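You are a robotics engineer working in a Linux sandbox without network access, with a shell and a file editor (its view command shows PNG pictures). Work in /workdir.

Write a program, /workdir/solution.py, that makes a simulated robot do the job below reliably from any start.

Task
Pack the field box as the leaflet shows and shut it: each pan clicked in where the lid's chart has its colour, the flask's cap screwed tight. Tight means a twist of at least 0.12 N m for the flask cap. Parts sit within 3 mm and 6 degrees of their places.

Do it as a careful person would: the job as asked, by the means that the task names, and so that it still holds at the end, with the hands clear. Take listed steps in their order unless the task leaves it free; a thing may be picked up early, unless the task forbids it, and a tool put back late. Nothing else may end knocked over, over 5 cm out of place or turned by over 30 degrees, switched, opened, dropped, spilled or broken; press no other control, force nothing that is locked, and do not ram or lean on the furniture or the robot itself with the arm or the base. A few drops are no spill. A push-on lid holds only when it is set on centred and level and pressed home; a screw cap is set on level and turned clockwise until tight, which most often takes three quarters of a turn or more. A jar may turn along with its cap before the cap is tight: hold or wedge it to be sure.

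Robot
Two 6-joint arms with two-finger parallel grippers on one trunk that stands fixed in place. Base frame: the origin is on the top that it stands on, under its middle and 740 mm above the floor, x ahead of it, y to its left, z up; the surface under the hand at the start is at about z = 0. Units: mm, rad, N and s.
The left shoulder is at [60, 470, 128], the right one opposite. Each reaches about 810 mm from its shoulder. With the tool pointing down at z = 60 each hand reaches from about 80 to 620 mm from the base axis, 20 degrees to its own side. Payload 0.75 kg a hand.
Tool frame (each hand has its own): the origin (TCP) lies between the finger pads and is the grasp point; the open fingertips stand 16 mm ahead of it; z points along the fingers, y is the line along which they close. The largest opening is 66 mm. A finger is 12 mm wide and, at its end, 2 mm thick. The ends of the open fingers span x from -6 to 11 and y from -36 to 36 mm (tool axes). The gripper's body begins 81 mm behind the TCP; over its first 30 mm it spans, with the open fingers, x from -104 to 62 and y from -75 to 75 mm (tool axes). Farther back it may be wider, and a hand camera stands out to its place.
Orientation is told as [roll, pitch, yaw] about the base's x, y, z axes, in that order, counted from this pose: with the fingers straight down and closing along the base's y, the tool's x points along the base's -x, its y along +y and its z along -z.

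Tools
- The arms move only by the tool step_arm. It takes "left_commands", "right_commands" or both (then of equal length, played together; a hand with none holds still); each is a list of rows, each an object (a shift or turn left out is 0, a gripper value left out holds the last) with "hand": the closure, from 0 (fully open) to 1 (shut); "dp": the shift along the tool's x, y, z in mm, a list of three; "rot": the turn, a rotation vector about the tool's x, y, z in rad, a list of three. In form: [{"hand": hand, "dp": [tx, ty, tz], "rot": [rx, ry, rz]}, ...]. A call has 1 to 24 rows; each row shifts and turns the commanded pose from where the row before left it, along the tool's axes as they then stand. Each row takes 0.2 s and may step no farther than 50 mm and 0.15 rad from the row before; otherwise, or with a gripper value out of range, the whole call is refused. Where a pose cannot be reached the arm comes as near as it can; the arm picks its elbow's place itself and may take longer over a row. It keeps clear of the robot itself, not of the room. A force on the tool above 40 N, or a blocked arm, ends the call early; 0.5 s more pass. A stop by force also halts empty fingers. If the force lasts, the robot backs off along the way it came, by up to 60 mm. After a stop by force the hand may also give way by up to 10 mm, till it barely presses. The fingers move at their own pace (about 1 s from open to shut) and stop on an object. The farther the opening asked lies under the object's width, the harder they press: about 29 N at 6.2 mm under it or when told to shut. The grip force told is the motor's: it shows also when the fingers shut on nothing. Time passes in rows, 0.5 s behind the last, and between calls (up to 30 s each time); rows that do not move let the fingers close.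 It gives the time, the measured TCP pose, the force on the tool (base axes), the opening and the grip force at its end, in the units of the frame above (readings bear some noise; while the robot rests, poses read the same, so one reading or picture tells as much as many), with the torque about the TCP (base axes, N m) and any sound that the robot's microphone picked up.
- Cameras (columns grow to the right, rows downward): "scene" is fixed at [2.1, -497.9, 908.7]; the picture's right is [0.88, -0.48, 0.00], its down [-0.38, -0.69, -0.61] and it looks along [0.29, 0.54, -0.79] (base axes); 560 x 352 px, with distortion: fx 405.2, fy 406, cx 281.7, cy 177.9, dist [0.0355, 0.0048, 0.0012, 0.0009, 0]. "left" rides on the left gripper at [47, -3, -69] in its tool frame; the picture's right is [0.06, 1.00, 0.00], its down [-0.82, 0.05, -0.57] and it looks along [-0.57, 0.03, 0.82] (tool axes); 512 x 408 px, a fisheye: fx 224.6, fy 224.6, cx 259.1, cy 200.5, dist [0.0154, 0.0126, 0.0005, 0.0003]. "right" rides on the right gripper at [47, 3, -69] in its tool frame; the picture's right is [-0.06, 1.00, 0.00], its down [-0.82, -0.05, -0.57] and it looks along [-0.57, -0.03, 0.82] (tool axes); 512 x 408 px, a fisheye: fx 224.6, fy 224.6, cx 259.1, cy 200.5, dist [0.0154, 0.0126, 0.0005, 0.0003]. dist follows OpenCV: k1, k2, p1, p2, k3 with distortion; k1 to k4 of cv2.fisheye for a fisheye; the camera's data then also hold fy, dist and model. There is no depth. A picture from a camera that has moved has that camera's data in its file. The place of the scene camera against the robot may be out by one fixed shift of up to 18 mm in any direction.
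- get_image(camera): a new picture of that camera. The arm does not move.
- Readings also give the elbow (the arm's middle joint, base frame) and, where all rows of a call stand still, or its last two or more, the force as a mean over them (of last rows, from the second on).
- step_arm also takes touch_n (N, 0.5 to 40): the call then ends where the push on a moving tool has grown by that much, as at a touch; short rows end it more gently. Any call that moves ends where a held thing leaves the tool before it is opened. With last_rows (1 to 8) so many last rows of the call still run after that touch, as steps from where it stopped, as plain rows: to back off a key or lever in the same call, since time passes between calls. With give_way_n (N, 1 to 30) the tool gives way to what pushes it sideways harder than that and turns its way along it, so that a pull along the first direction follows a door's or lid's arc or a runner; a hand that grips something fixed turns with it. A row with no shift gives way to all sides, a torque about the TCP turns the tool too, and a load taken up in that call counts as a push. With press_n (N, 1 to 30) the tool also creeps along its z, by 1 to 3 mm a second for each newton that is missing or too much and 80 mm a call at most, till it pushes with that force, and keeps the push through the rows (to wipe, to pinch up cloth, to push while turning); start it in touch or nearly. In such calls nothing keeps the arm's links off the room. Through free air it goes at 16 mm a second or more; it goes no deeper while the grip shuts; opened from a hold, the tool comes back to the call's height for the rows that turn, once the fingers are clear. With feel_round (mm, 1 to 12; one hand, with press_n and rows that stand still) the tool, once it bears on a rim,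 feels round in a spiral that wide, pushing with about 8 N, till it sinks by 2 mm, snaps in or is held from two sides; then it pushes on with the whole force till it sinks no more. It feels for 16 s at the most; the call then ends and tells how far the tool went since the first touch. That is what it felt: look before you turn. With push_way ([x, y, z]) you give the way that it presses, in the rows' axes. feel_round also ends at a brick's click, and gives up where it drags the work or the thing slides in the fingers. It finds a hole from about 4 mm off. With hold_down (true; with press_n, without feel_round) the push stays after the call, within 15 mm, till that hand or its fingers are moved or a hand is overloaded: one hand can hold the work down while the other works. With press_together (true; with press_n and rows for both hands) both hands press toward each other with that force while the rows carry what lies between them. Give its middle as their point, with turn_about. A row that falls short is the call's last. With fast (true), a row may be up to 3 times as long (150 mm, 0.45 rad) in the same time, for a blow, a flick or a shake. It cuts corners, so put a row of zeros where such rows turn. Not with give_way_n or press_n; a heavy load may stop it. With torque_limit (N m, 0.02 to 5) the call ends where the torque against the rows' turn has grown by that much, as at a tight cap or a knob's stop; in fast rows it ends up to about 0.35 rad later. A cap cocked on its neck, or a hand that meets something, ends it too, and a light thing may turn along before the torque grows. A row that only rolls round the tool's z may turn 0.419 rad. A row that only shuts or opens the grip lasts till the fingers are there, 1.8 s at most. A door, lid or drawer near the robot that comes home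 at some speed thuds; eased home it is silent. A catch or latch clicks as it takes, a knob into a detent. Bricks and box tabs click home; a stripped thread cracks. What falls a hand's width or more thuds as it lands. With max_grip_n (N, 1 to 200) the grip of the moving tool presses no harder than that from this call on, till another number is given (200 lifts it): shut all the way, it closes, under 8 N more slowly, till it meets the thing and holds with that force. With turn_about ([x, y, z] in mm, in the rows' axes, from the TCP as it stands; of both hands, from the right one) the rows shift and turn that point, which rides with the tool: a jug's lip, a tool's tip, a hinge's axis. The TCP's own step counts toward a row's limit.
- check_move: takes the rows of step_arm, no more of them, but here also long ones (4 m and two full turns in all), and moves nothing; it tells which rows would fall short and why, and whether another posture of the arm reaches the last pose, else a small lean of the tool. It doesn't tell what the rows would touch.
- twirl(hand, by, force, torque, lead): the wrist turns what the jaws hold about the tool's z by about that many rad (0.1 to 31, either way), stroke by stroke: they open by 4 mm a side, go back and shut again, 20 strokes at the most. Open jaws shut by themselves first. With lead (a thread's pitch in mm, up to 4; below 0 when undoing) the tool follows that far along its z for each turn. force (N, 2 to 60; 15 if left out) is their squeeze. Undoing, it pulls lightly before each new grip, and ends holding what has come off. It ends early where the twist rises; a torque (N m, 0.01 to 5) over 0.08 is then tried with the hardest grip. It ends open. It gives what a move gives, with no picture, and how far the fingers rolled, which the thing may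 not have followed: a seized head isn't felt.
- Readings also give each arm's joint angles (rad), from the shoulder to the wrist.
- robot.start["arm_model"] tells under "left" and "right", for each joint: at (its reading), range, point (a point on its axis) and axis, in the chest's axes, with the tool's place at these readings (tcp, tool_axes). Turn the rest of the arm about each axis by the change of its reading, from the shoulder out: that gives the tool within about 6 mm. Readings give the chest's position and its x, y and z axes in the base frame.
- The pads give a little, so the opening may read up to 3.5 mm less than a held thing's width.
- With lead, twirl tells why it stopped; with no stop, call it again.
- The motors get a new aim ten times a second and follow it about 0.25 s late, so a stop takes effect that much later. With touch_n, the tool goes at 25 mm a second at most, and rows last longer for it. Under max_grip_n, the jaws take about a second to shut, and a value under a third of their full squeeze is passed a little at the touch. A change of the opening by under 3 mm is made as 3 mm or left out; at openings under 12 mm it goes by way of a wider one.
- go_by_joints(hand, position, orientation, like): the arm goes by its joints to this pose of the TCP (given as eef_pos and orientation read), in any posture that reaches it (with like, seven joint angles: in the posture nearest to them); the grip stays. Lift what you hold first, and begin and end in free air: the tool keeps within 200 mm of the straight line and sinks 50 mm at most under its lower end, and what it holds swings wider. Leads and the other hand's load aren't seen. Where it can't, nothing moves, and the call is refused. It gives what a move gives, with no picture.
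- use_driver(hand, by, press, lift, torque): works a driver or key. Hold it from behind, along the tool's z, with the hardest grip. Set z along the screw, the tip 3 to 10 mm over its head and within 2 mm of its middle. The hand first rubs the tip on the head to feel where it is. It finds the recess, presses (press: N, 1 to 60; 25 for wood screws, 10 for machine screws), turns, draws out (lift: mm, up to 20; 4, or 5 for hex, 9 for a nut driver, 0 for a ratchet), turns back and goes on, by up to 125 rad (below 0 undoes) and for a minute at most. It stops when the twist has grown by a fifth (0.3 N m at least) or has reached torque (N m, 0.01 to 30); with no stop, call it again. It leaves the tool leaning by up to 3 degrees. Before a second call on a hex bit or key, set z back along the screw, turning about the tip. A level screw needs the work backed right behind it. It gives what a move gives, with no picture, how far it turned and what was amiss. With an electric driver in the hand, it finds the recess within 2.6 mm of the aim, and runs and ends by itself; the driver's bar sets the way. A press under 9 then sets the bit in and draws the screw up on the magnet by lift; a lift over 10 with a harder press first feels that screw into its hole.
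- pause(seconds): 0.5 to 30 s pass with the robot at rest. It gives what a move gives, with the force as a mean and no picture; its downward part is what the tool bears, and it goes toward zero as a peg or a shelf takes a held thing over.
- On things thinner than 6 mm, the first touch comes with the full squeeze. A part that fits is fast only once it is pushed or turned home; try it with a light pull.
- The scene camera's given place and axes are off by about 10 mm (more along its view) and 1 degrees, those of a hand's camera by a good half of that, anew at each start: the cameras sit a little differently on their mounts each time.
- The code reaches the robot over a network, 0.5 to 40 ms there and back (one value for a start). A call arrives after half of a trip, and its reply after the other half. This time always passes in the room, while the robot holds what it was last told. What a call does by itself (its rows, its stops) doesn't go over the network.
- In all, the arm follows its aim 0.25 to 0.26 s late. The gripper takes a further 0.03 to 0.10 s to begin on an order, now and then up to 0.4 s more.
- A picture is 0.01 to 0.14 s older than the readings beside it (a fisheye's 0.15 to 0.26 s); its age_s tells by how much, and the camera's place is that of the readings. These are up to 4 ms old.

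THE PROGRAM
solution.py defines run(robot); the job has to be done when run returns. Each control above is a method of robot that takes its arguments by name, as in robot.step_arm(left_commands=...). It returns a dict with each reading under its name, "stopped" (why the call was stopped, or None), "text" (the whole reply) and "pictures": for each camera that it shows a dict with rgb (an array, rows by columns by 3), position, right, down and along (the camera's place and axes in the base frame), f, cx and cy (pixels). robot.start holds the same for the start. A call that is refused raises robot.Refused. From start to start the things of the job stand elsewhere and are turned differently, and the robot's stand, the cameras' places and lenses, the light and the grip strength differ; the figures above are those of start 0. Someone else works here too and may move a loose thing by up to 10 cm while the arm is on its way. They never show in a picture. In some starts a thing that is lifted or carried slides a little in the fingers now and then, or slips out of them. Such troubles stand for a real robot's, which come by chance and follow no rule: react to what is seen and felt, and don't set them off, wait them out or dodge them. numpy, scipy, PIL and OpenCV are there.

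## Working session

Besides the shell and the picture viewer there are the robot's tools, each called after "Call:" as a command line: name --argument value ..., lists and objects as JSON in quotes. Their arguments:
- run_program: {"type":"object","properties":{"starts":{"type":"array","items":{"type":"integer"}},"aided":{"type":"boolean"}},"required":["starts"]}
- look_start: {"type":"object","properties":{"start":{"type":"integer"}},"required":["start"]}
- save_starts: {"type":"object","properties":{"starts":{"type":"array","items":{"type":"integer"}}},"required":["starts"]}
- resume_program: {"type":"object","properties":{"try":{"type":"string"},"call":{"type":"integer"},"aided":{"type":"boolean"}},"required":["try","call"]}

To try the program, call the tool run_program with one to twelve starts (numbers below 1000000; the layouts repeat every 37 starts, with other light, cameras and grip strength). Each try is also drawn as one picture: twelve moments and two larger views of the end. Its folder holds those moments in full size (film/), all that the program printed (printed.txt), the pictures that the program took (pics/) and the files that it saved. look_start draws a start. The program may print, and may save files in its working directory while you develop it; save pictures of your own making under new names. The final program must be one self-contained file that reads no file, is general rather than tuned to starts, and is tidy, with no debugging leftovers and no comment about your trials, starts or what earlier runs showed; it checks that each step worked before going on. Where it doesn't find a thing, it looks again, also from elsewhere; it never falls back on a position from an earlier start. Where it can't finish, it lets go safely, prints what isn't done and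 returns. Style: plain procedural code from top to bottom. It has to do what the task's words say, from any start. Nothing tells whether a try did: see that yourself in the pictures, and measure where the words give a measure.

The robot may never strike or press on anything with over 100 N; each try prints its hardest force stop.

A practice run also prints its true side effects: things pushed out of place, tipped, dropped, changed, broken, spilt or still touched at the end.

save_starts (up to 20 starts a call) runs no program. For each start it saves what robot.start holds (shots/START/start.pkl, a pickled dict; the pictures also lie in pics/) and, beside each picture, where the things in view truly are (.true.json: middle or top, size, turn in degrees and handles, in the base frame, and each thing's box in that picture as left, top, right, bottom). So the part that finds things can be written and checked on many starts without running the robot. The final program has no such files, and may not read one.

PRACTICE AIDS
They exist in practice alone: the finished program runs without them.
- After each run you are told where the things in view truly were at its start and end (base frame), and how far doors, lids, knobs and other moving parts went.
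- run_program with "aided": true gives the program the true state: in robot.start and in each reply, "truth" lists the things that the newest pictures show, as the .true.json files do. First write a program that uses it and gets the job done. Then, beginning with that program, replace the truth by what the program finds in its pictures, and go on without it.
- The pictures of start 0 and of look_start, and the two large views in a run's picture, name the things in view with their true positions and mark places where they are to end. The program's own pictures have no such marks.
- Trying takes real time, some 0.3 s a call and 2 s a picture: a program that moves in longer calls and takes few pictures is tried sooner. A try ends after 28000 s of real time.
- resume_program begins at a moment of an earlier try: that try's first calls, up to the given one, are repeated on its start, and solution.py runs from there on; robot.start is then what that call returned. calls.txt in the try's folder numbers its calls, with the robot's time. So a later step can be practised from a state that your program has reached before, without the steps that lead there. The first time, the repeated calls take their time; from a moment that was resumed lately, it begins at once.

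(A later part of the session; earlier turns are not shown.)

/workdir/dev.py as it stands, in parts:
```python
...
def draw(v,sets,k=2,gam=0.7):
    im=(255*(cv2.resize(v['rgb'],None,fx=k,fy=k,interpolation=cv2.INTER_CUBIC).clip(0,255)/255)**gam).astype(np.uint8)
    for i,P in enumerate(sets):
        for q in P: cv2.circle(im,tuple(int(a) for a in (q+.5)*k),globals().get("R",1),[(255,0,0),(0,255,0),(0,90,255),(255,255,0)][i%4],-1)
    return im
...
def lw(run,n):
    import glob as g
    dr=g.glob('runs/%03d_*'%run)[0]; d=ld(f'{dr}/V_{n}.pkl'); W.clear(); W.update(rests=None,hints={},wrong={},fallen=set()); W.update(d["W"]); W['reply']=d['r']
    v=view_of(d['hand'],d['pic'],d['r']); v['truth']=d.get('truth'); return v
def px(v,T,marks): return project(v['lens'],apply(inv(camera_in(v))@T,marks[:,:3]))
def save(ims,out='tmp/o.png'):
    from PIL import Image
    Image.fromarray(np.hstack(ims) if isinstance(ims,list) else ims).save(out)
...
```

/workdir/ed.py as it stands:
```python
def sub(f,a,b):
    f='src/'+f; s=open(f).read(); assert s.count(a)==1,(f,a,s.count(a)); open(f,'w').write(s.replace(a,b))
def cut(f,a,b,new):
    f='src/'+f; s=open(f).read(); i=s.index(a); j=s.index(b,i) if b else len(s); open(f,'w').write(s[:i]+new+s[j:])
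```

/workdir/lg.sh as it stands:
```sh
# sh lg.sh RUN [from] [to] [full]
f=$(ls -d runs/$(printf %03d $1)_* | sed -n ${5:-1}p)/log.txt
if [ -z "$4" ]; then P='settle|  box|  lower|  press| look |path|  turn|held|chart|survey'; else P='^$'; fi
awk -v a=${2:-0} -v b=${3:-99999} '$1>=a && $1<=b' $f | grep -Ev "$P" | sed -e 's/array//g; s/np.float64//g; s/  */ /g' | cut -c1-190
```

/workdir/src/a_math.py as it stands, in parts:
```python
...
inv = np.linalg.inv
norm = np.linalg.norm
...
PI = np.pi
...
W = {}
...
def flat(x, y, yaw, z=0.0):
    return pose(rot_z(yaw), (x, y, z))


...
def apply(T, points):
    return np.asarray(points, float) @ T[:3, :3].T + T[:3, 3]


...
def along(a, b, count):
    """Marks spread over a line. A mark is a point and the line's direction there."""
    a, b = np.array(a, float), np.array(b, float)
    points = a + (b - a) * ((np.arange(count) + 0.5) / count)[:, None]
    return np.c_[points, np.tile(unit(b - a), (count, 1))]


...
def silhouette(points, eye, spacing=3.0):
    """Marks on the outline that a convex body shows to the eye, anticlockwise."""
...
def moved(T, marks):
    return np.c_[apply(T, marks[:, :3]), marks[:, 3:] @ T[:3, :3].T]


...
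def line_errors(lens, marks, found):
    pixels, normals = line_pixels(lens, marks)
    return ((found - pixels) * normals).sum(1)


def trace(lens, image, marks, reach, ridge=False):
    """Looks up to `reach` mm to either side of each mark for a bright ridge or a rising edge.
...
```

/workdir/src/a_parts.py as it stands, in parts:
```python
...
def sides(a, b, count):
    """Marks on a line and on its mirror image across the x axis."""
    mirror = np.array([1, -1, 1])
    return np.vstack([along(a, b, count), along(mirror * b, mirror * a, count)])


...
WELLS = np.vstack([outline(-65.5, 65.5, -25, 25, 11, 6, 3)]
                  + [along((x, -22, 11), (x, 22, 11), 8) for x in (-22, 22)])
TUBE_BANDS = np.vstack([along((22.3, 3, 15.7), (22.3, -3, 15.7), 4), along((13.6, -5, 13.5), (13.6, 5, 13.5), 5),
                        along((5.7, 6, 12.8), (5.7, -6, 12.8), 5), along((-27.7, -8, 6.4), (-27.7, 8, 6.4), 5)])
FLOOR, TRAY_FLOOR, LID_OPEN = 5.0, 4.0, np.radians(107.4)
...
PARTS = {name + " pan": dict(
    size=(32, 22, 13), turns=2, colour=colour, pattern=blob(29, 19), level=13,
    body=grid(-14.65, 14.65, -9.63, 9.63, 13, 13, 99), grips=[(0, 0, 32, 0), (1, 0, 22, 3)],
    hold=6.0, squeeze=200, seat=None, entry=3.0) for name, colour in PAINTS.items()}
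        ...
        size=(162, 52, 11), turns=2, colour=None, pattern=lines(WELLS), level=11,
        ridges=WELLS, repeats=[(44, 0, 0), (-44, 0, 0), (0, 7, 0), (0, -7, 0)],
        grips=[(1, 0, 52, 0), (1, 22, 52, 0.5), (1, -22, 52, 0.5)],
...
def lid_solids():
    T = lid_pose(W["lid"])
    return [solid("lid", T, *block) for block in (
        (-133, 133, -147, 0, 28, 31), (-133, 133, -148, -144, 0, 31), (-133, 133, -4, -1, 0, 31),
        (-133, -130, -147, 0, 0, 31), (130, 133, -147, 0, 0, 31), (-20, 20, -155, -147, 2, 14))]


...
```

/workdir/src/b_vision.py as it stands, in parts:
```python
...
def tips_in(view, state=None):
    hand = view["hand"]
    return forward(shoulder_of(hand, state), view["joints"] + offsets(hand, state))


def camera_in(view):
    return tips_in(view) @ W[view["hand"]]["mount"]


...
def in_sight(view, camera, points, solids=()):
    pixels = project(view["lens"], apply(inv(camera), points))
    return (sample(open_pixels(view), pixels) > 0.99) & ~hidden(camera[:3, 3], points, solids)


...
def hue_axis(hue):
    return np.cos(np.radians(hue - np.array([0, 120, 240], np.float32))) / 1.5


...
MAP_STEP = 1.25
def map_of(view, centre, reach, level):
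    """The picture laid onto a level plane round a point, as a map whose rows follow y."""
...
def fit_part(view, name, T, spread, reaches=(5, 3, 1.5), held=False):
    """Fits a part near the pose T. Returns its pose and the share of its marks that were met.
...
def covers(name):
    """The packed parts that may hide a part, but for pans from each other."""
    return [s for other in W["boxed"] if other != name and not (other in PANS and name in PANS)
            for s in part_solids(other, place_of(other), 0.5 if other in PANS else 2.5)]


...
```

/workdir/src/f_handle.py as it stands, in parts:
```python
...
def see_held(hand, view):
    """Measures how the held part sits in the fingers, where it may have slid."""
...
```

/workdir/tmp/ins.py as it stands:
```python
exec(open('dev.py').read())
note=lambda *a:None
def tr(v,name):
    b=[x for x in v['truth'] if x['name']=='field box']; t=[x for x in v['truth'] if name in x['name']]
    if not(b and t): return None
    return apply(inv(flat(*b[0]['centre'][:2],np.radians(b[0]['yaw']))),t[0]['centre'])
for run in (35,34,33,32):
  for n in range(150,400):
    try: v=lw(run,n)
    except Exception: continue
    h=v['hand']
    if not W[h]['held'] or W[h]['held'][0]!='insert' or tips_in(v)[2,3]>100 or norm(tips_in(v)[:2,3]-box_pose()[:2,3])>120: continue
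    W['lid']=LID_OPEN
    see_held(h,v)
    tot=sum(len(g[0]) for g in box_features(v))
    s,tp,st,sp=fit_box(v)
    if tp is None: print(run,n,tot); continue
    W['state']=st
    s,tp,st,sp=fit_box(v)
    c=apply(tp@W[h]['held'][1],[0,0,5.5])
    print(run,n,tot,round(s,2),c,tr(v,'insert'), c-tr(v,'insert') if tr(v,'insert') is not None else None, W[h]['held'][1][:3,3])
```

View /workdir/tmp/o.png

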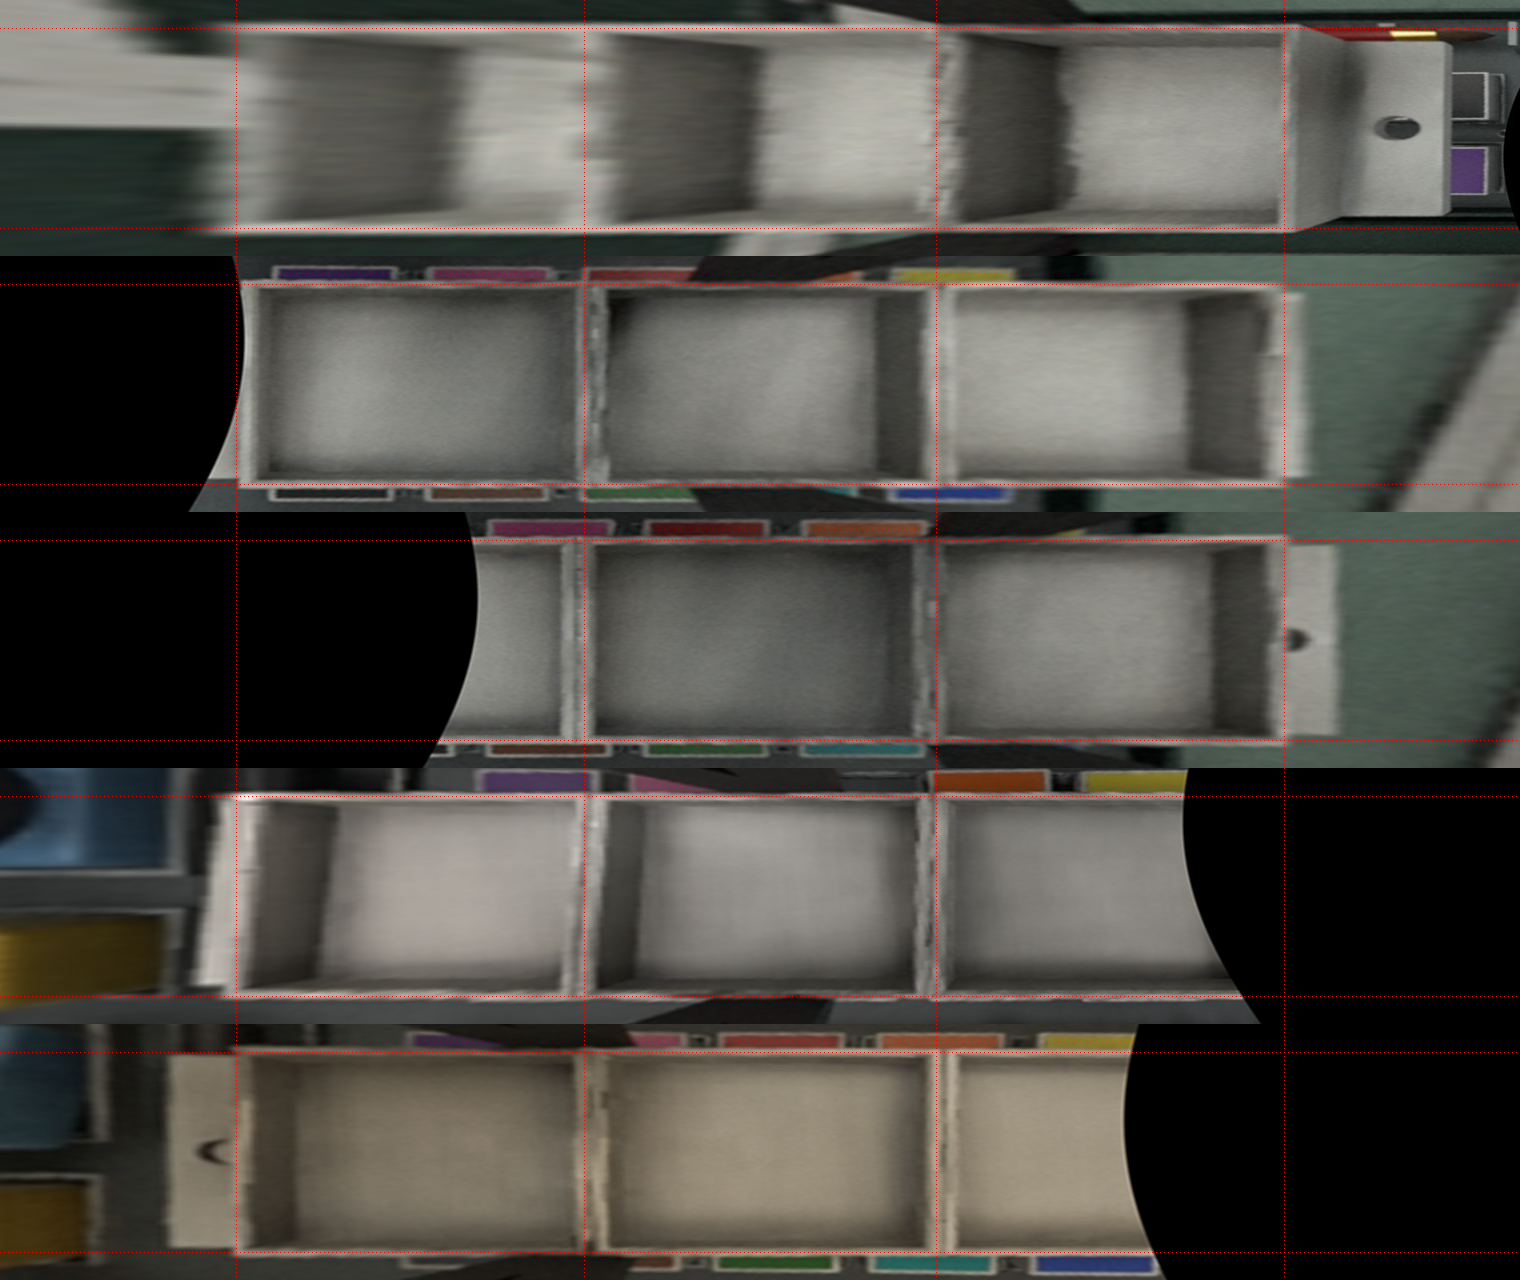

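```bash
cd /workdir && cat > tmp/e.py <<'E'
from ed import *
sub('a_parts.py','''        ridges=WELLS, repeats''','''        ridges=sides((-63, 25, 11), (63, 25, 11), 14), edges=WELL_ENDS,
        repeats''')
sub('a_parts.py','TUBE_BANDS = ','''WELL_ENDS = np.vstack([along((x + 20 * s, 21 * s, 11), (x + 20 * s, -21 * s, 11), 7) for x in (-44, 0, 44) for s in (1, -1)])
TUBE_BANDS = ''')
E
python3 tmp/e.py
cat > tmp/a.py <<'E'
exec(open('dev.py').read())
v=lw(35,248); h='left'
T=tips_in(v)@W[h]['held'][1]
m=moved(inv(camera_in(v))@T,WELL_ENDS)
f,c=trace(v['lens'],v['grey'],m,2.5)
print(c.reshape(6,7)); print(line_errors(v['lens'],m,f).reshape(6,7))
E
python3 tmp/a.py
```

```text
[[ 0.05  0.04  0.12  0.06  0.09  0.06  0.07]
 [ 0.02  0.    0.    0.02  0.09  0.08  0.07]
 [ 0.01 -0.    0.01  0.01  0.01 -0.01 -0.01]
 [ 0.06  0.08  0.07  0.02  0.02  0.03  0.02]
 [ 0.16 -0.01  0.15  0.14  0.13  0.1   0.1 ]
 [ 0.    0.01  0.02  0.02  0.21  0.03  0.  ]]
[[-5.45 -6.22 -7.11 -7.   -6.05 -5.05 -5.67]
 [-1.24 -3.23 -4.11 -1.88 -1.95 -2.24 -2.45]
 [-4.2  -4.22 -4.16 -4.02 -4.    5.31  5.28]
 [-1.86 -3.37 -1.86 -1.65  4.22  3.7  -2.9 ]
 [-4.35  3.74 -4.44 -4.18 -4.21 -3.8  -3.74]
 [ 3.38  4.22 -1.15 -1.12 -5.71 -1.01 -1.28]]
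```

```bash
cd /workdir && cat > tmp/e.py <<'E'
from ed import *
sub('a_parts.py','along((x + 20 * s, 21 * s, 11), (x + 20 * s, -21 * s, 11), 7)','along((x + 20 * s, -21 * s, 11), (x + 20 * s, 21 * s, 11), 7)')
E
python3 tmp/e.py; python3 tmp/a.py; sed -i 's/    see_held(h,v)/    see_held(h,v); see_held(h,v)/' tmp/ins.py; python3 tmp/ins.py | awk 'NR%2==0 || NR>26'
```

```text
[[0.15 0.15 0.14 0.13 0.2  0.14 0.14]
 [0.14 0.15 0.14 0.12 0.14 0.17 0.15]
 [0.2  0.22 0.22 0.21 0.21 0.18 0.23]
 [0.08 0.14 0.12 0.12 0.16 0.27 0.52]
 [0.21 0.21 0.12 0.14 0.16 0.16 0.19]
 [0.07 0.01 0.03 0.03 0.02 0.04 0.07]]
[[ 2.07  2.    2.22  2.52  2.52  2.46  2.25]
 [-3.16 -3.13 -3.49 -3.31 -2.86 -3.3  -3.92]
 [ 0.85  0.17  0.33  0.24  0.98  0.73  0.34]
 [-2.9   0.13  4.06 -1.48 -1.64 -2.14 -2.65]
 [ 0.03 -0.09 -0.98 -1.15 -1.04 -0.69 -0.39]
 [-1.   -1.15 -1.14 -1.14 -0.9  -0.7  -0.4 ]]
35 233 83 0.95 [-45.59  12.2   78.12] [-45.81  12.57  78.  ] [ 0.22 -0.37  0.12] [-14.26  -0.04  14.75]
35 241 80 0.94 [-46.16  11.17  75.97] [-46.52  11.35  76.  ] [ 0.36 -0.18 -0.03] [-14.15  -0.    14.73]
35 248 123 0.95 [-49.99  15.13  41.24] [-50.71  15.4   41.  ] [ 0.72 -0.27  0.24] [2.73 0.14 2.66]
35 250 123 0.95 [-49.91  15.33  40.22] [-50.71  15.4   41.  ] [ 0.8  -0.07 -0.78] [2.65 0.13 2.7 ]
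35 252 91 0.96 [-51.8   16.54  40.83] [-52.2   17.07  41.  ] [ 0.4  -0.53 -0.17] [2.64 0.06 2.67]
35 254 75 0.97 [-52.76  15.3   38.51] [-52.9   15.85  39.  ] [ 0.15 -0.55 -0.49] [2.52 0.12 2.68]
35 256 124 0.96 [-51.05  16.02  39.35] [-51.94  16.11  41.  ] [ 0.89 -0.09 -1.65] [2.57 0.19 2.66]
35 258 126 0.96 [-52.19  16.84  39.76] [-52.2   17.07  40.  ] [ 0.   -0.23 -0.24] [2.51 0.21 2.68]
35 260 124 0.95 [-50.44  15.6   40.49] [-50.97  16.36  41.  ] [ 0.53 -0.76 -0.51] [2.53 0.2  2.64]
35 265 74 0.88 [-41.71  14.31  79.29] [-42.21  14.57  79.  ] [ 0.5  -0.27  0.29] [33.94  0.03  3.18]
35 267 124 0.98 [-47.47  15.5   35.29] [-47.82  16.18  36.  ] [ 0.34 -0.68 -0.71] [34.02  0.07  3.01]
35 269 126 0.98 [-48.93  15.13  36.25] [-49.75  15.66  37.  ] [ 0.81 -0.53 -0.75] [34.05  0.09  2.73]
35 271 125 0.97 [-49.55  15.1   36.21] [-49.75  15.66  37.  ] [ 0.19 -0.56 -0.79] [34.07  0.09  2.68]
35 272 97 0.97 [-51.4   16.38  43.02] [-51.94  16.11  43.  ] [0.54 0.27 0.02] [34.09  0.01  2.53]
35 273 79 0.97 [-47.05  15.78  24.66] [-46.85  16.43  25.  ] [-0.2  -0.65 -0.34] [34.06  0.13  2.72]
33 274 81 0.84 [-43.96  14.42  82.6 ] [-44.44  15.3   83.  ] [ 0.48 -0.88 -0.4 ] [ 1.62 -0.12  1.4 ]
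33 275 86 0.94 [-46.11  14.96  41.36] [-45.38  15.63  42.  ] [-0.72 -0.66 -0.64] [ 1.75 -0.17  1.03]
33 276 110 0.94 [-45.54  15.42  26.52] [-45.06  16.57  27.  ] [-0.48 -1.16 -0.48] [ 1.63 -0.15  1.37]
32 178 97 0.89 [-45.73  11.19  80.88] [-45.33  11.19  81.  ] [-0.4  -0.   -0.12] [26.38 -0.18  5.63]
32 179 110 0.85 [-47.33  15.29  43.12] [-47.12  14.32  43.  ] [-0.21  0.96  0.12] [26.34 -0.19  5.74]
32 180 115 0.86 [-47.13  15.94  26.22] [-47.05  15.32  27.  ] [-0.08  0.62 -0.78] [26.47 -0.1   5.38]
```

```bash
cd /workdir && sh lg.sh 35 957 1030 full | grep -E "look|box|held|TROUBLE|hover" | cut -c1-120 | head -70; grep -h " held " runs/03[2345]*/log.txt | awk '$3<0.62' | cut -c1-100 | head -40
```

```text
 963.5 look 117 right [261.78 80.79 170.67]
 963.5 box 244 278 [-0.28 0.2 -0.38 -0.1 -0.16 -0.41] None
 965.8 look 118 right [212.58 147.55 65.99]
 965.8 held 0.67 [-0.07 -1.86 1.09 1. 0.21 0.03]
 965.8 box 159 178 [-0.01 -0.31 0.67 0.2 0.74 0.16] None
 968.2 look 119 right [208.63 146.45 23.15]
 968.2 held 0.72 [ 0.59 1.31 1.33 -0.1 0.02 -1.15]
 968.2 box 83 97 [ 0.6 0.02 0.91 0.32 -0.48 -0.36] None
 968.2 hover [ 0.41 1.91 9.73 -0.35 0.12 -1.43] [-0.5 -3.21 7.54] ([209.0, 141.0, 27.0], -16.0, 1, [15.0, 38.0], ([102.7
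 972.6 look 120 right [210.23 147.81 12.67]
 972.6 held 0.69 [-0.49 6.45 3.46 4.24 0.29 -0.26]
 972.6 box 60 71 [-0.12 -0.28 1.14 0.7 0.29 0.47] None
 972.6 hover [-1.53 6.09 2.93 5.16 0.45 -0.55] [ 0.01 -9.33 4.78] ([210.0, 143.0, 17.0], -14.0, 0, [6.0, 28.0], ([102.31
 973.8 look 121 right [210.96 148.32 15.92]
 973.8 held 0.87 [-0.1 0.52 0.21 0.11 0.09 0.36]
 973.8 box 65 73 [ 0.48 -0.2 1.2 0.95 0.21 -0.03] None
 973.8 hover [-1.98 6.52 6.24 5.37 0.71 -0.17] [ 0.04 -9.84 4.59] ([210.0, 143.0, 20.0], -14.0, 0, [9.0, 31.0], ([102.31
 978.9 look 122 right [212.49 156.09 16.83]
 978.9 held 0.82 [ 0.06 0.05 0.18 -0.15 -0.04 -0.24]
 978.9 box 52 61 [ 0.92 0.04 0.95 -0.06 -0.81 -0.78] None
 978.9 hover [-0.98 -1.03 6.43 -0.03 0.05 -0.05] [ 0.02 -9.9 4.39] ([211.0, 150.0, 21.0], -15.0, 5, [8.0, 33.0], ([103.1
 980.0 look 123 right [212.93 156.51 19.85]
 980.0 held 0.89 [ 0.1 -2.79 -1.13 3.48 0.32 -0.67]
 980.0 box 60 67 [ 0.87 0.18 0.77 0.43 0.09 -0.47] None
 980.0 hover [-1.52 -4.56 8.48 3.6 0.55 -0.79] [-0.02 -6.77 5.93] ([212.0, 150.0, 24.0], -15.0, 5, [12.0, 36.0], ([102.1
 993.7 look 124 right [208.83 153.56 14.6 ]
 993.7 held 0.71 [-0.11 1.78 0.86 -0.14 0.19 0.06]
 993.7 box 31 42 [ 0.81 -0.38 0.4 0.15 -0.99 -0.64] None
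 993.7 box 11 121 [-0.3 0.72 -0.63 -0.73 -0.31 0.32] ((241.9780897718382), (140.1359079393133), (2.889222021126554))
 993.7 hover [ 1.64 1.66 3.88 -0.33 0.2 0.47] [ 0.06 -8.56 5.05] ([208.0, 147.0, 18.0], -14.0, 9, [5.0, 32.0], ([105.27,
 996.6 look 125 right [209.45 155.32 24.42]
 996.6 held 0.96 [-0.16 -0.35 -0.2 3.03 0.02 1.23]
 996.6 box 49 58 [ 0.64 -0.05 0.36 0.04 -0.49 -0.48] None
 996.6 hover [ 2.38 0.09 13.49 2.05 0.15 1.68] [ 0.05 -7.92 5.68] ([208.0, 149.0, 28.0], -14.0, 10, [15.0, 42.0], ([105.
1009.2 look 126 right [211.44 154.67 14.55]
1009.2 held 0.72 [ 0.21 1.44 0.84 0.07 -0.22 -0.17]
1009.2 box 31 41 [ 0.97 -0.22 0.74 0.96 -0.9 -0.96] None
1009.2 box 5 131 [-0. 0.36 -0. 0.71 0.01 0.06] ((213.39341849768084), (146.71999006820405), (2.922523736079328))
1009.2 hover [-0.01 1.34 3.84 0.6 0.45 -0.29] [-0.11 -9.36 4.85] ([210.0, 148.0, 18.0], -15.0, 10, [5.0, 32.0], ([103.6 
1012.2 look 127 right [212.4 156.35 21.41]
1012.2 held 0.83 [-0.16 1.82 0.37 0.17 0.23 -0.75]
1012.2 box 31 42 [ 0.4 0.13 0.74 0.94 -0.92 -0.66] None
1012.2 box 14 158 [-0.76 0.04 -2.12 0.6 0.88 -0.45] ((217.5960525222199), (144.52238932082398), (2.8183204746994637))
1012.2 hover [-0.48 1.59 11.34 0.63 0.69 -1.12] [ 0.18 -11.16 4.51] ([210.0, 149.0, 26.0], -15.0, 10, [12.0, 39.0], ([10
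1017.9 look 128 right [212.67 159.67 14.96]
1017.9 held 0.72 [-0.06 -0.35 0.61 0.19 0.46 0.43]
1017.9 box 28 38 [ 0.36 -0.07 0.87 0.65 -0.35 -0.35] None
1017.9 box 5 133 [-0.15 0.21 -0.89 0.13 0.26 -0.33] ((215.5417354289965), (147.13517863216583), (2.889214244128975))
1017.9 hover [ 0.7 -2.71 5.23 -0.11 -0. 0.09] [ 0.13 -10.8 3.94] ([210.0, 152.0, 19.0], -14.0, 12, [6.0, 33.0], ([104.63
1020.8 look 129 right [213.23 161.29 22.87]
1020.8 held 0.96 [-0.1 -0.57 -0.26 2.44 0.28 -0.14]
1020.8 box 28 37 [ 0.5 -0.14 1.66 0.93 -0.64 -1.11] None
1020.8 box 13 159 [-0.52 0.33 -2.34 -0.2 0.54 -0.82] ((217.03521719918172), (148.4473761815261), (2.855441684455482))
1020.8 hover [ 1.14 -5.81 12.22 1.98 0.57 0.14] [ 0.24 -10.04 4.64] ([211.0, 154.0, 27.0], -14.0, 12, [14.0, 41.0], ([10
1026.8 look 130 right [213.46 158.03 15.43]
1026.8 held 0.67 [-0.18 1.32 0.27 -0.1 0.47 0.64]
1026.8 box 19 22 [ 0.79 -0.03 -0.05 0.45 -0.26 -0.37] None
1026.8 box 4 93 [ 0.28 0.63 0.34 0.23 -0.03 -0.01] ((207.37667508450465), (112.14978638548506), (2.8214940675579996))
1026.8 TROUBLE sponge the box was lost from sight
```

```bash
cd /workdir && cat > tmp/a.py <<'E'
exec(open('dev.py').read())
ims=[]
for n in (118,119,120,124):
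    v=lw(35,n); h=v['hand']; W['lid']=LID_OPEN
    name,H=W[h]['held']
    T0=tips_in(v)@H
    see_held(h,v)
    T=tips_in(v)@W[h]['held'][1]
    cam=camera_in(v)
    out=[]
    for X in (T0,T):
        m=silhouette(PARTS[name]['body'],apply(inv(X),cam[:3,3])); m=m[in_sight(v,cam,apply(X,m[:,:3]),lid_solids()+covers(name))]
        out.append(px(v,X,m))
    im=draw(v,out,k=4)
    ims.append(im[300:1050,650:1450])
save(np.vstack([np.hstack(ims[:2]),np.hstack(ims[2:])]))
E
python3 tmp/a.py
```

```text
held 0.6666666666666666 [-0.07 -1.86  1.09  1.    0.21  0.03]
held 0.7241379310344828 [ 0.59  1.31  1.33 -0.1   0.02 -1.15]
held 0.6914893617021276 [-0.49  6.45  3.46  4.24  0.29 -0.26]
held 0.7065217391304347 [-0.11  1.78  0.86 -0.14  0.19  0.06]
```

View /workdir/tmp/o.png

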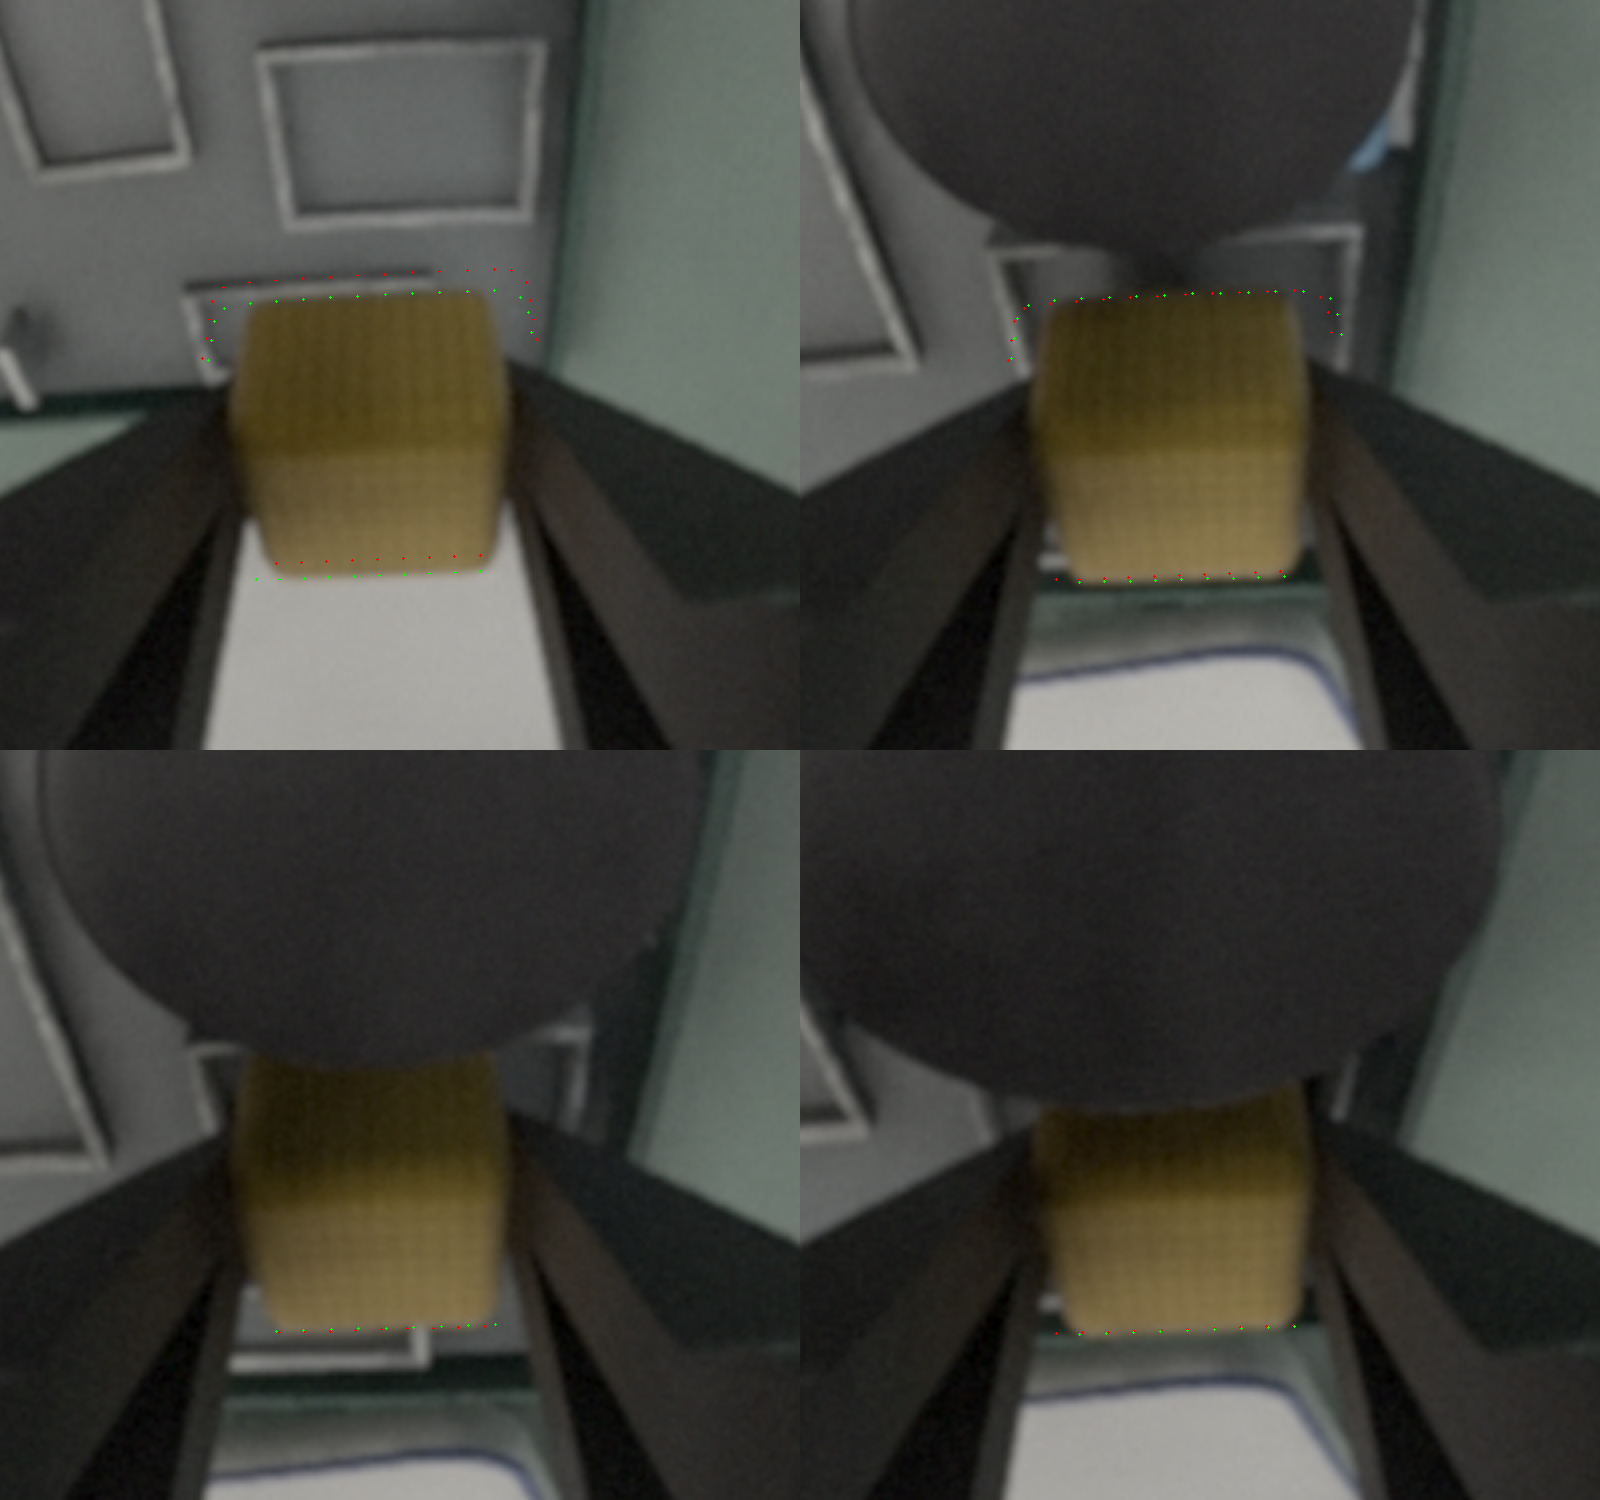

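```bash
cd /workdir && sh lg.sh 35 1100 1345 full | grep -E "look|seen|search" | cut -c1-100 | head -12; sh lg.sh 35 0 260 full | grep -E "look|search|survey" | cut -c1-100 | head -50
```

```text
1105.9 look 131 left [416.73 268.76 56.18]
1105.9 seen tube 0.83 (([ 3.21, -0.64, -1.21]), (0.0)) ([428.0, 269.0, 12.0], -86.0, 5, [3.0, 21.0],
1119.8 look 132 left [352.38 180.01 56.85]
1125.3 look 133 left [247.22 105.44 60.67]
1127.7 look 134 left [247.21 102.8 20.86]
1132.2 look 135 left [248.05 103.75 11.72]
1136.2 look 136 left [247.44 103.14 64.97]
1138.8 look 137 left [242.91 89.12 60.12]
1138.8 seen tube 0.56 (([17.06, 48.67, 0.64]), (0.0)) ([244.0, 97.0, 13.0], 165.0, 6, [4.0, 22.0], (
1138.8 seen tube 0.60 (([161.35, -18.79, -0.8 ]), (5.8304368360576415)) ([244.0, 97.0, 13.0], 165.0,
1145.0 look 138 right [ 100.21 -114.52 44.85]
1159.2 look 139 left [246.41 96.64 211.35]
 2.2 look 0 left [211.2 299.31 209.4 ]
 4.0 look 1 left [361.44 310.2 207.8 ]
 9.4 look 2 right [ 210.48 -296.34 208.7 ]
 11.2 look 3 right [ 360.64 -311.96 208.1 ]
 17.7 look 4 left [247.28 28.32 203.3 ]
 24.5 look 5 left [384.17 122.48 181.99]
 28.9 look 6 left [242.01 156.98 186.52]
 31.8 look 7 left [318.41 168.62 184.99]
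 35.4 look 8 left [366.85 155.87 185.87]
 47.1 look 9 right [203.63 28.34 175.6 ]
 49.8 look 10 right [309.52 -17.74 179.67]
 49.8 survey [ 0. -0. 0.01 0.01 0. -0.04 0.58 -0.53 0.35 0. 0. -0. -0. -0.02 -0.05 -0.84 -0.12 -0.12
 83.2 look 11 left [218.12 300.11 207.44]
 87.6 look 12 left [216.3 301.28 212.59]
 95.6 look 13 left [371.67 328.56 208.23]
 100.0 look 14 left [369.27 329.79 210.51]
 108.3 look 15 right [ 215.99 -300.6 210.16]
 112.8 look 16 right [ 217.43 -301.95 210.06]
 117.1 look 17 right [ 371.54 -331.35 210.09]
 121.6 look 18 right [ 368.41 -329.6 210.66]
 126.8 look 19 left [187.72 150.7 204.18]
 131.3 look 20 left [189.53 148.8 208.84]
 139.2 look 21 left [372.13 151.26 211.02]
 143.5 look 22 left [369.2 149.92 211.63]
 153.8 look 23 right [ 190.4 -129.36 203.78]
 158.2 look 24 right [ 188.56 -129.64 210.15]
 162.6 look 25 right [ 371.02 -131.7 210.26]
 167.0 look 26 right [ 369.66 -129.98 212.45]
 174.1 look 27 left [185.94 20.84 204.71]
 178.5 look 28 left [192.69 20.06 207.17]
 183.0 look 29 left [347.41 55.66 212.19]
 187.4 look 30 left [345.32 55.85 211.3 ]
 193.2 look 31 left [290.04 487.1 212.34]
 197.3 look 32 left [290.55 486.51 208.52]
 201.6 look 33 left [371.41 478.39 210. ]
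 205.7 look 34 left [368.1 481.21 210.51]
 209.2 look 35 right [ 290.3 -487.65 207.75]
 213.5 look 36 right [ 289.73 -487.58 210.31]
 217.8 look 37 right [ 369.63 -477.64 206.66]
 222.3 look 38 right [ 369.68 -481.25 208.07]
 222.3 search black pan 0.62 [155.26 292.93 -0.15 0. 0. 29.82] None
 231.1 look 39 left [258.44 274.54 58.26]
 238.8 look 40 left [320.16 178.59 61.34]
 241.6 look 41 left [394.44 67.41 53.22]
 244.8 look 42 left [394.04 39.45 19.81]
 257.8 look 43 left [395.73 39.67 13.3 ]
```

```bash
cd /workdir && cat > tmp/a.py <<'E'
exec(open('dev.py').read())
ims=[]
for n in (131,137,11,139):
    v=lw(35,n)
    ims.append(draw(v,[],k=2))
save(np.vstack([np.hstack(ims[:2]),np.hstack(ims[2:])]))
E
python3 tmp/a.py
```

```text
(no output)
```

View /workdir/tmp/o.png

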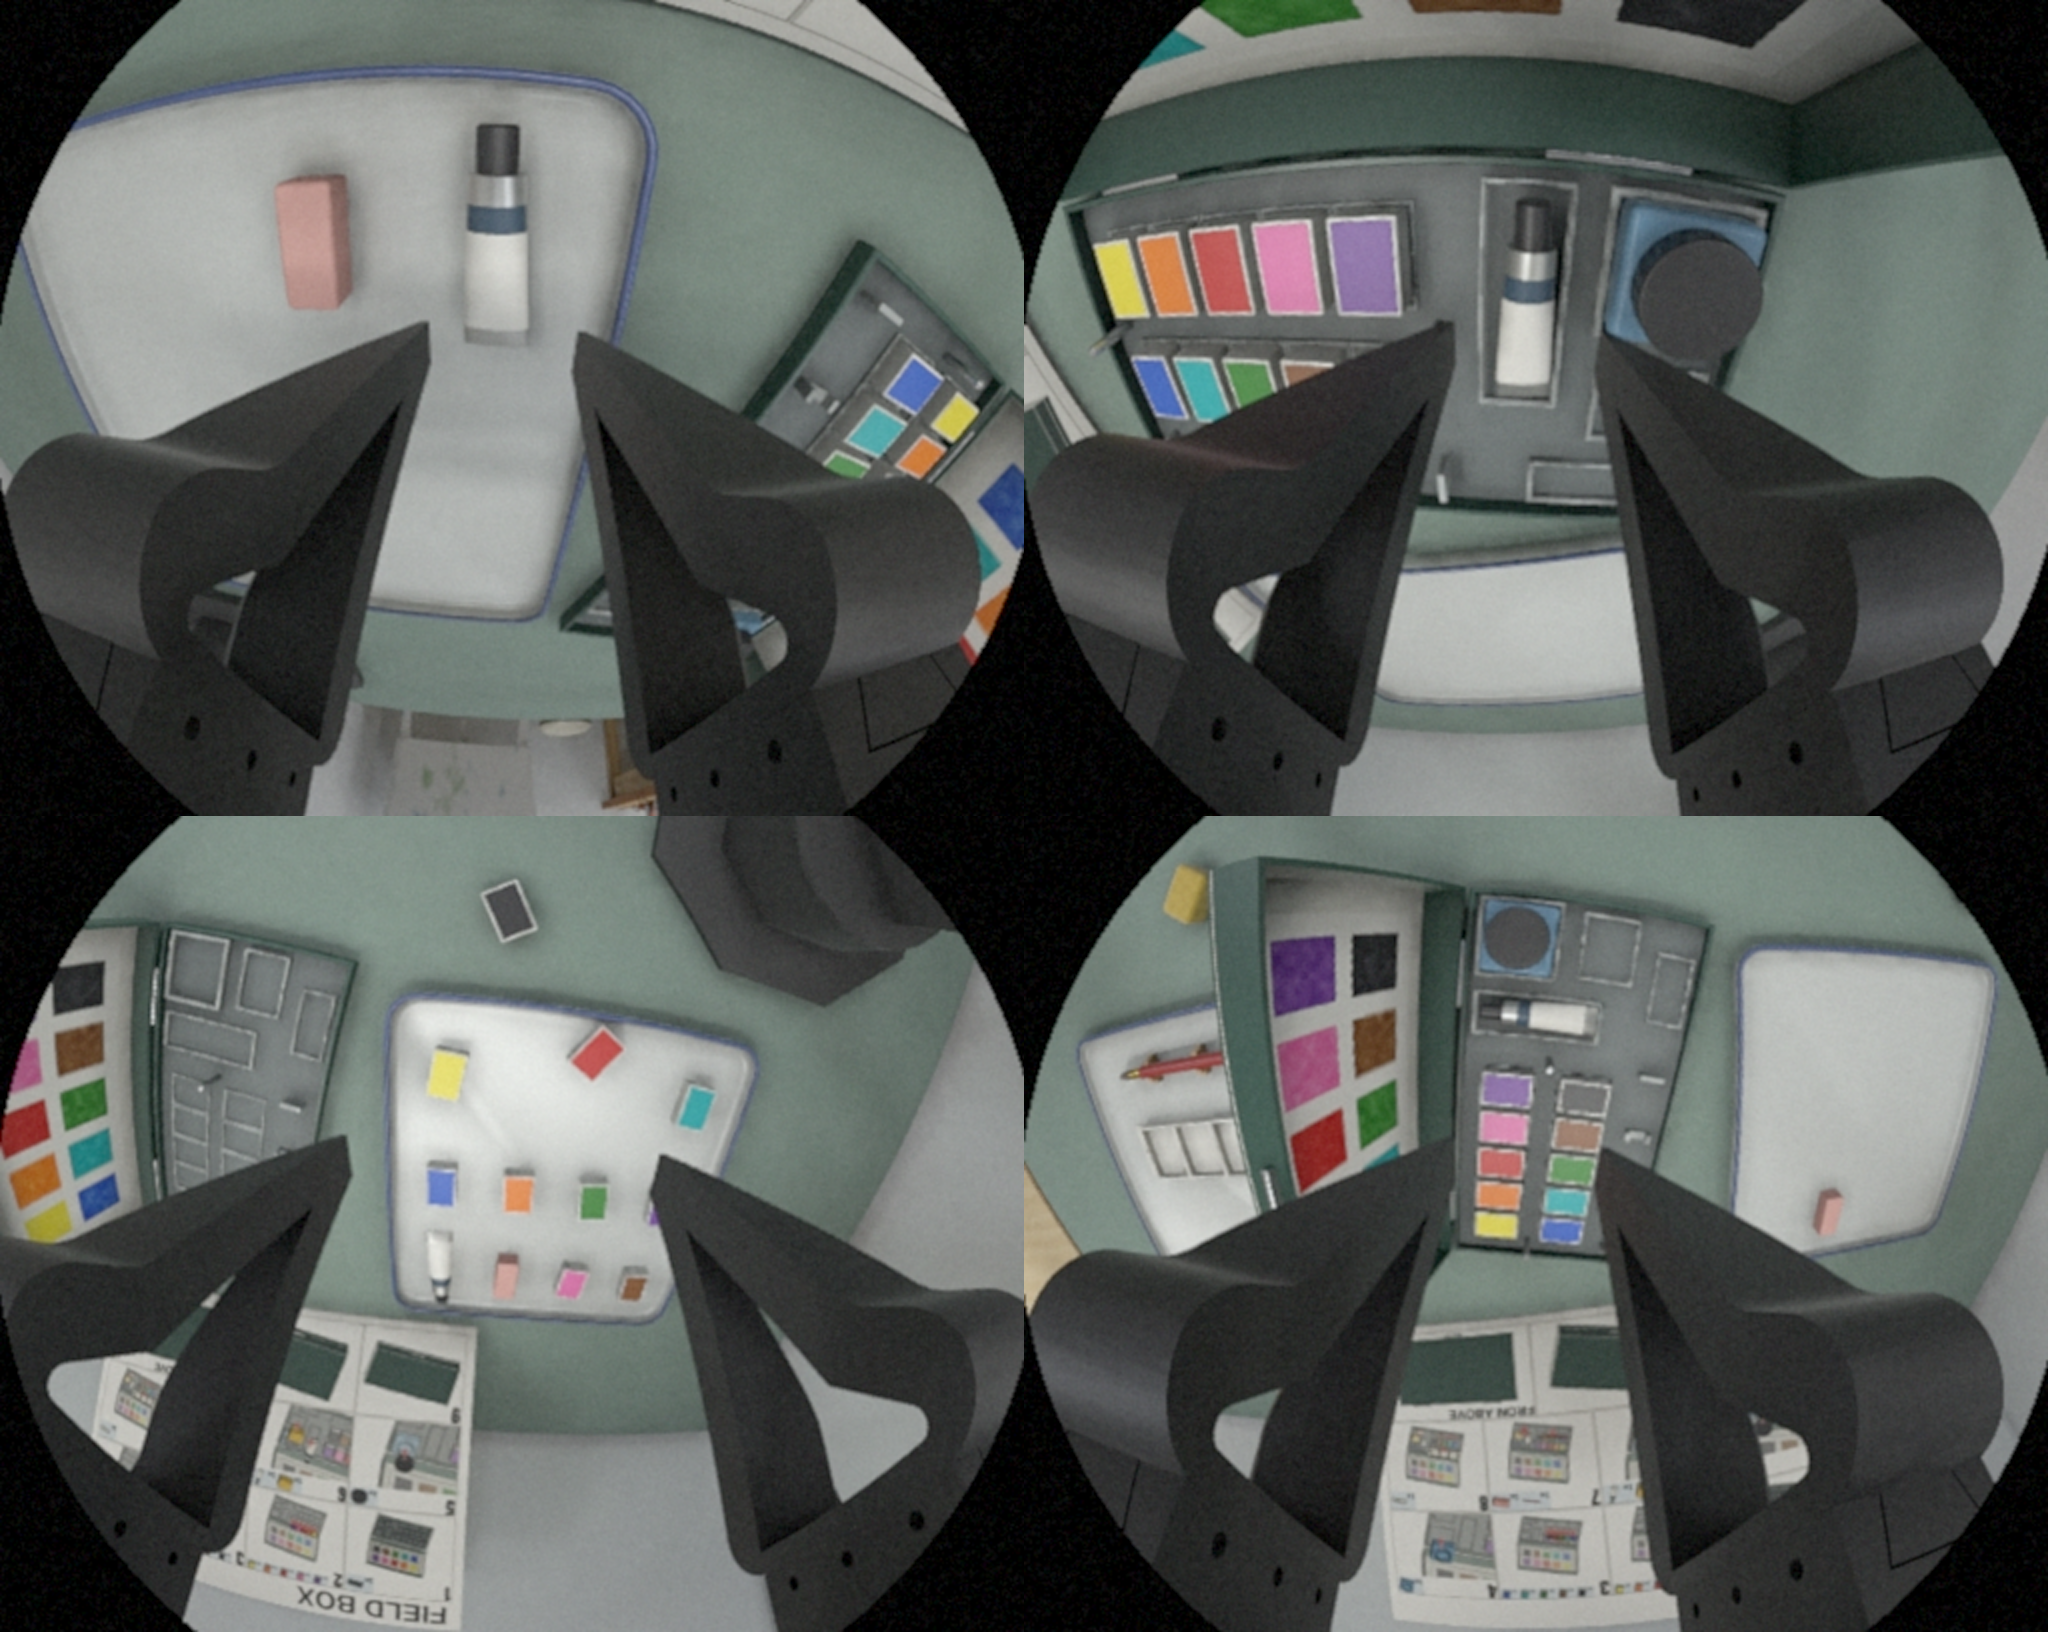

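```bash
cd /workdir && ls runs | head -50; ls runs/010_start0 | head -20; cat > tmp/a.py <<'E'
exec(open('dev.py').read())
note=lambda *a:None
def hsv(rgb,white):
    return np.degrees(np.arctan2(rgb@hue_axis(90),rgb@hue_axis(0))).round(0),(1-rgb.min()/rgb.max()).round(2),(rgb.max()/white).round(2)
for run in (32,33,34,35):
  for n in range(0,300):
    try: v=lw(run,n)
    except Exception: break
    if 'mount' not in W[v['hand']] or not v['truth'] or (W[v['hand']]['held'] or [0])[0]=='tube': continue
    t=[x for x in v['truth'] if 'tube' in x['name']]
    if not t or n%4: continue
    t=t[0]
    T=flat(*t['centre'][:2],np.radians(t['yaw'])+PI/2*0,t['foot_top_z'][0]+1)
    cam=camera_in(v)
    if norm(cam[:2,3]-T[:2,3])>220: continue
    best=max((fit_part(v,'tube',T@flat(0,0,a),[8,8,2,.01,.01,.2],(8,5,3,1.5))[::-1] for a in (0,PI/2,PI,-PI/2)),key=first)
    if best[0]<0.7: continue
    T=best[1]
    plan=map_of(v,T[:3,3],60,T[2,3]+14)
    out=[]
    for x in (9.6,-10,29):
        p=apply(T,[x,0,0]); i,j=int((p[0]-plan['x'][0])/MAP_STEP+.5),int((p[1]-plan['y'][0])/MAP_STEP+.5)
        out.append([float(a) for a in hsv(plan['rgb'][j-1:j+2,i-1:i+2].mean((0,1)),plan['white'][j,i])])
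    print(run,n,round(cam[2,3]),round(best[0],2),np.round(out,2).tolist())
E
python3 tmp/a.py
```

```text
002_start1
004_start25
005_start28
006_start34
007_start0
007_start24
007_start6
008_start17
009_start17
010_start0
010_start1
010_start15
010_start25
010_start4
010_start9
011_start34
012_start34
013_start34
014_start34
015_start34
016_start2
016_start34
017_start34
018_start34
019_start34
020_start34
021_start34
022_start34
023_start34
024_start34
025_start34
026_start34
027_start34
028_start34
029_start0
030_start0
031_start0
032_start0
033_start4
034_start9
035_start29
S_0.pkl
S_1.pkl
S_2.pkl
S_3.pkl
S_4.pkl
S_5.pkl
S_6.pkl
calls.txt
film
film.png
pics
printed.txt
solution.py
32 48 150 0.74 [[-147.0, 0.23, 0.41], [32.0, 0.05, 0.87], [-123.0, 0.02, 0.2]]
32 96 153 0.77 [[-149.0, 0.31, 0.45], [30.0, 0.02, 1.0], [-30.0, 0.02, 0.32]]
32 112 139 0.95 [[-147.0, 0.3, 0.42], [22.0, 0.02, 0.93], [-106.0, 0.04, 0.26]]
32 128 144 1.0 [[-148.0, 0.3, 0.42], [17.0, 0.03, 0.88], [-128.0, 0.06, 0.25]]
32 144 164 0.79 [[-147.0, 0.31, 0.43], [19.0, 0.03, 0.96], [-152.0, 0.07, 0.2]]
32 180 115 0.79 [[-151.0, 0.21, 0.3], [114.0, 0.0, 0.56], [-176.0, 0.05, 0.31]]
33 24 305 0.74 [[-145.0, 0.16, 0.42], [29.0, 0.03, 0.89], [6.0, 0.04, 0.22]]
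33 56 304 0.74 [[-142.0, 0.17, 0.43], [32.0, 0.05, 0.92], [-73.0, 0.02, 0.23]]
33 88 305 0.72 [[-146.0, 0.15, 0.41], [38.0, 0.04, 0.89], [64.0, 0.01, 0.21]]
33 120 305 0.74 [[-146.0, 0.17, 0.43], [19.0, 0.04, 0.91], [-40.0, 0.04, 0.22]]
33 256 141 0.91 [[-145.0, 0.31, 0.44], [-79.0, 0.01, 0.98], [-121.0, 0.04, 0.29]]
33 264 224 0.81 [[-146.0, 0.28, 0.4], [-116.0, 0.01, 0.91], [-130.0, 0.06, 0.23]]
33 268 159 1.0 [[-146.0, 0.25, 0.01], [1.0, 0.01, 0.97], [0.0, nan, 0.0]]
33 276 104 0.79 [[-153.0, 0.17, 0.17], [-158.0, 0.09, 0.3], [-152.0, 0.11, 0.27]]
34 112 147 0.74 [[-133.0, 0.3, 0.39], [-17.0, 0.13, 1.06], [-47.0, 0.12, 0.27]]
34 124 260 0.91 [[-148.0, 0.29, 0.32], [20.0, 0.05, 0.88], [-98.0, 0.03, 0.23]]
35 136 147 0.93 [[-147.0, 0.29, 0.4], [24.0, 0.04, 0.99], [-112.0, 0.03, 0.25]]
35 144 294 0.72 [[-148.0, 0.24, 0.44], [31.0, 0.03, 0.99], [-81.0, 0.03, 0.28]]
35 148 293 0.77 [[-146.0, 0.26, 0.43], [-142.0, 0.01, 0.88], [-132.0, 0.03, 0.23]]
35 172 293 0.72 [[-146.0, 0.24, 0.44], [12.0, 0.01, 0.92], [-150.0, 0.05, 0.2]]
35 176 296 0.72 [[-148.0, 0.25, 0.43], [28.0, 0.03, 0.99], [-127.0, 0.03, 0.29]]
35 180 293 0.77 [[-148.0, 0.26, 0.43], [-170.0, 0.01, 0.9], [-123.0, 0.05, 0.24]]
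35 224 102 0.85 [[-148.0, 0.32, 0.41], [24.0, 0.04, 0.79], [-90.0, 0.03, 0.26]]
35 244 106 0.74 [[-148.0, 0.31, 0.41], [42.0, 0.03, 0.95], [-131.0, 0.05, 0.24]]/workdir/tmp/a.py:4: RuntimeWarning: invalid value encountered in scalar divide
  return np.degrees(np.arctan2(rgb@hue_axis(90),rgb@hue_axis(0))).round(0),(1-rgb.min()/rgb.max()).round(2),(rgb.max()/white).round(2)
```

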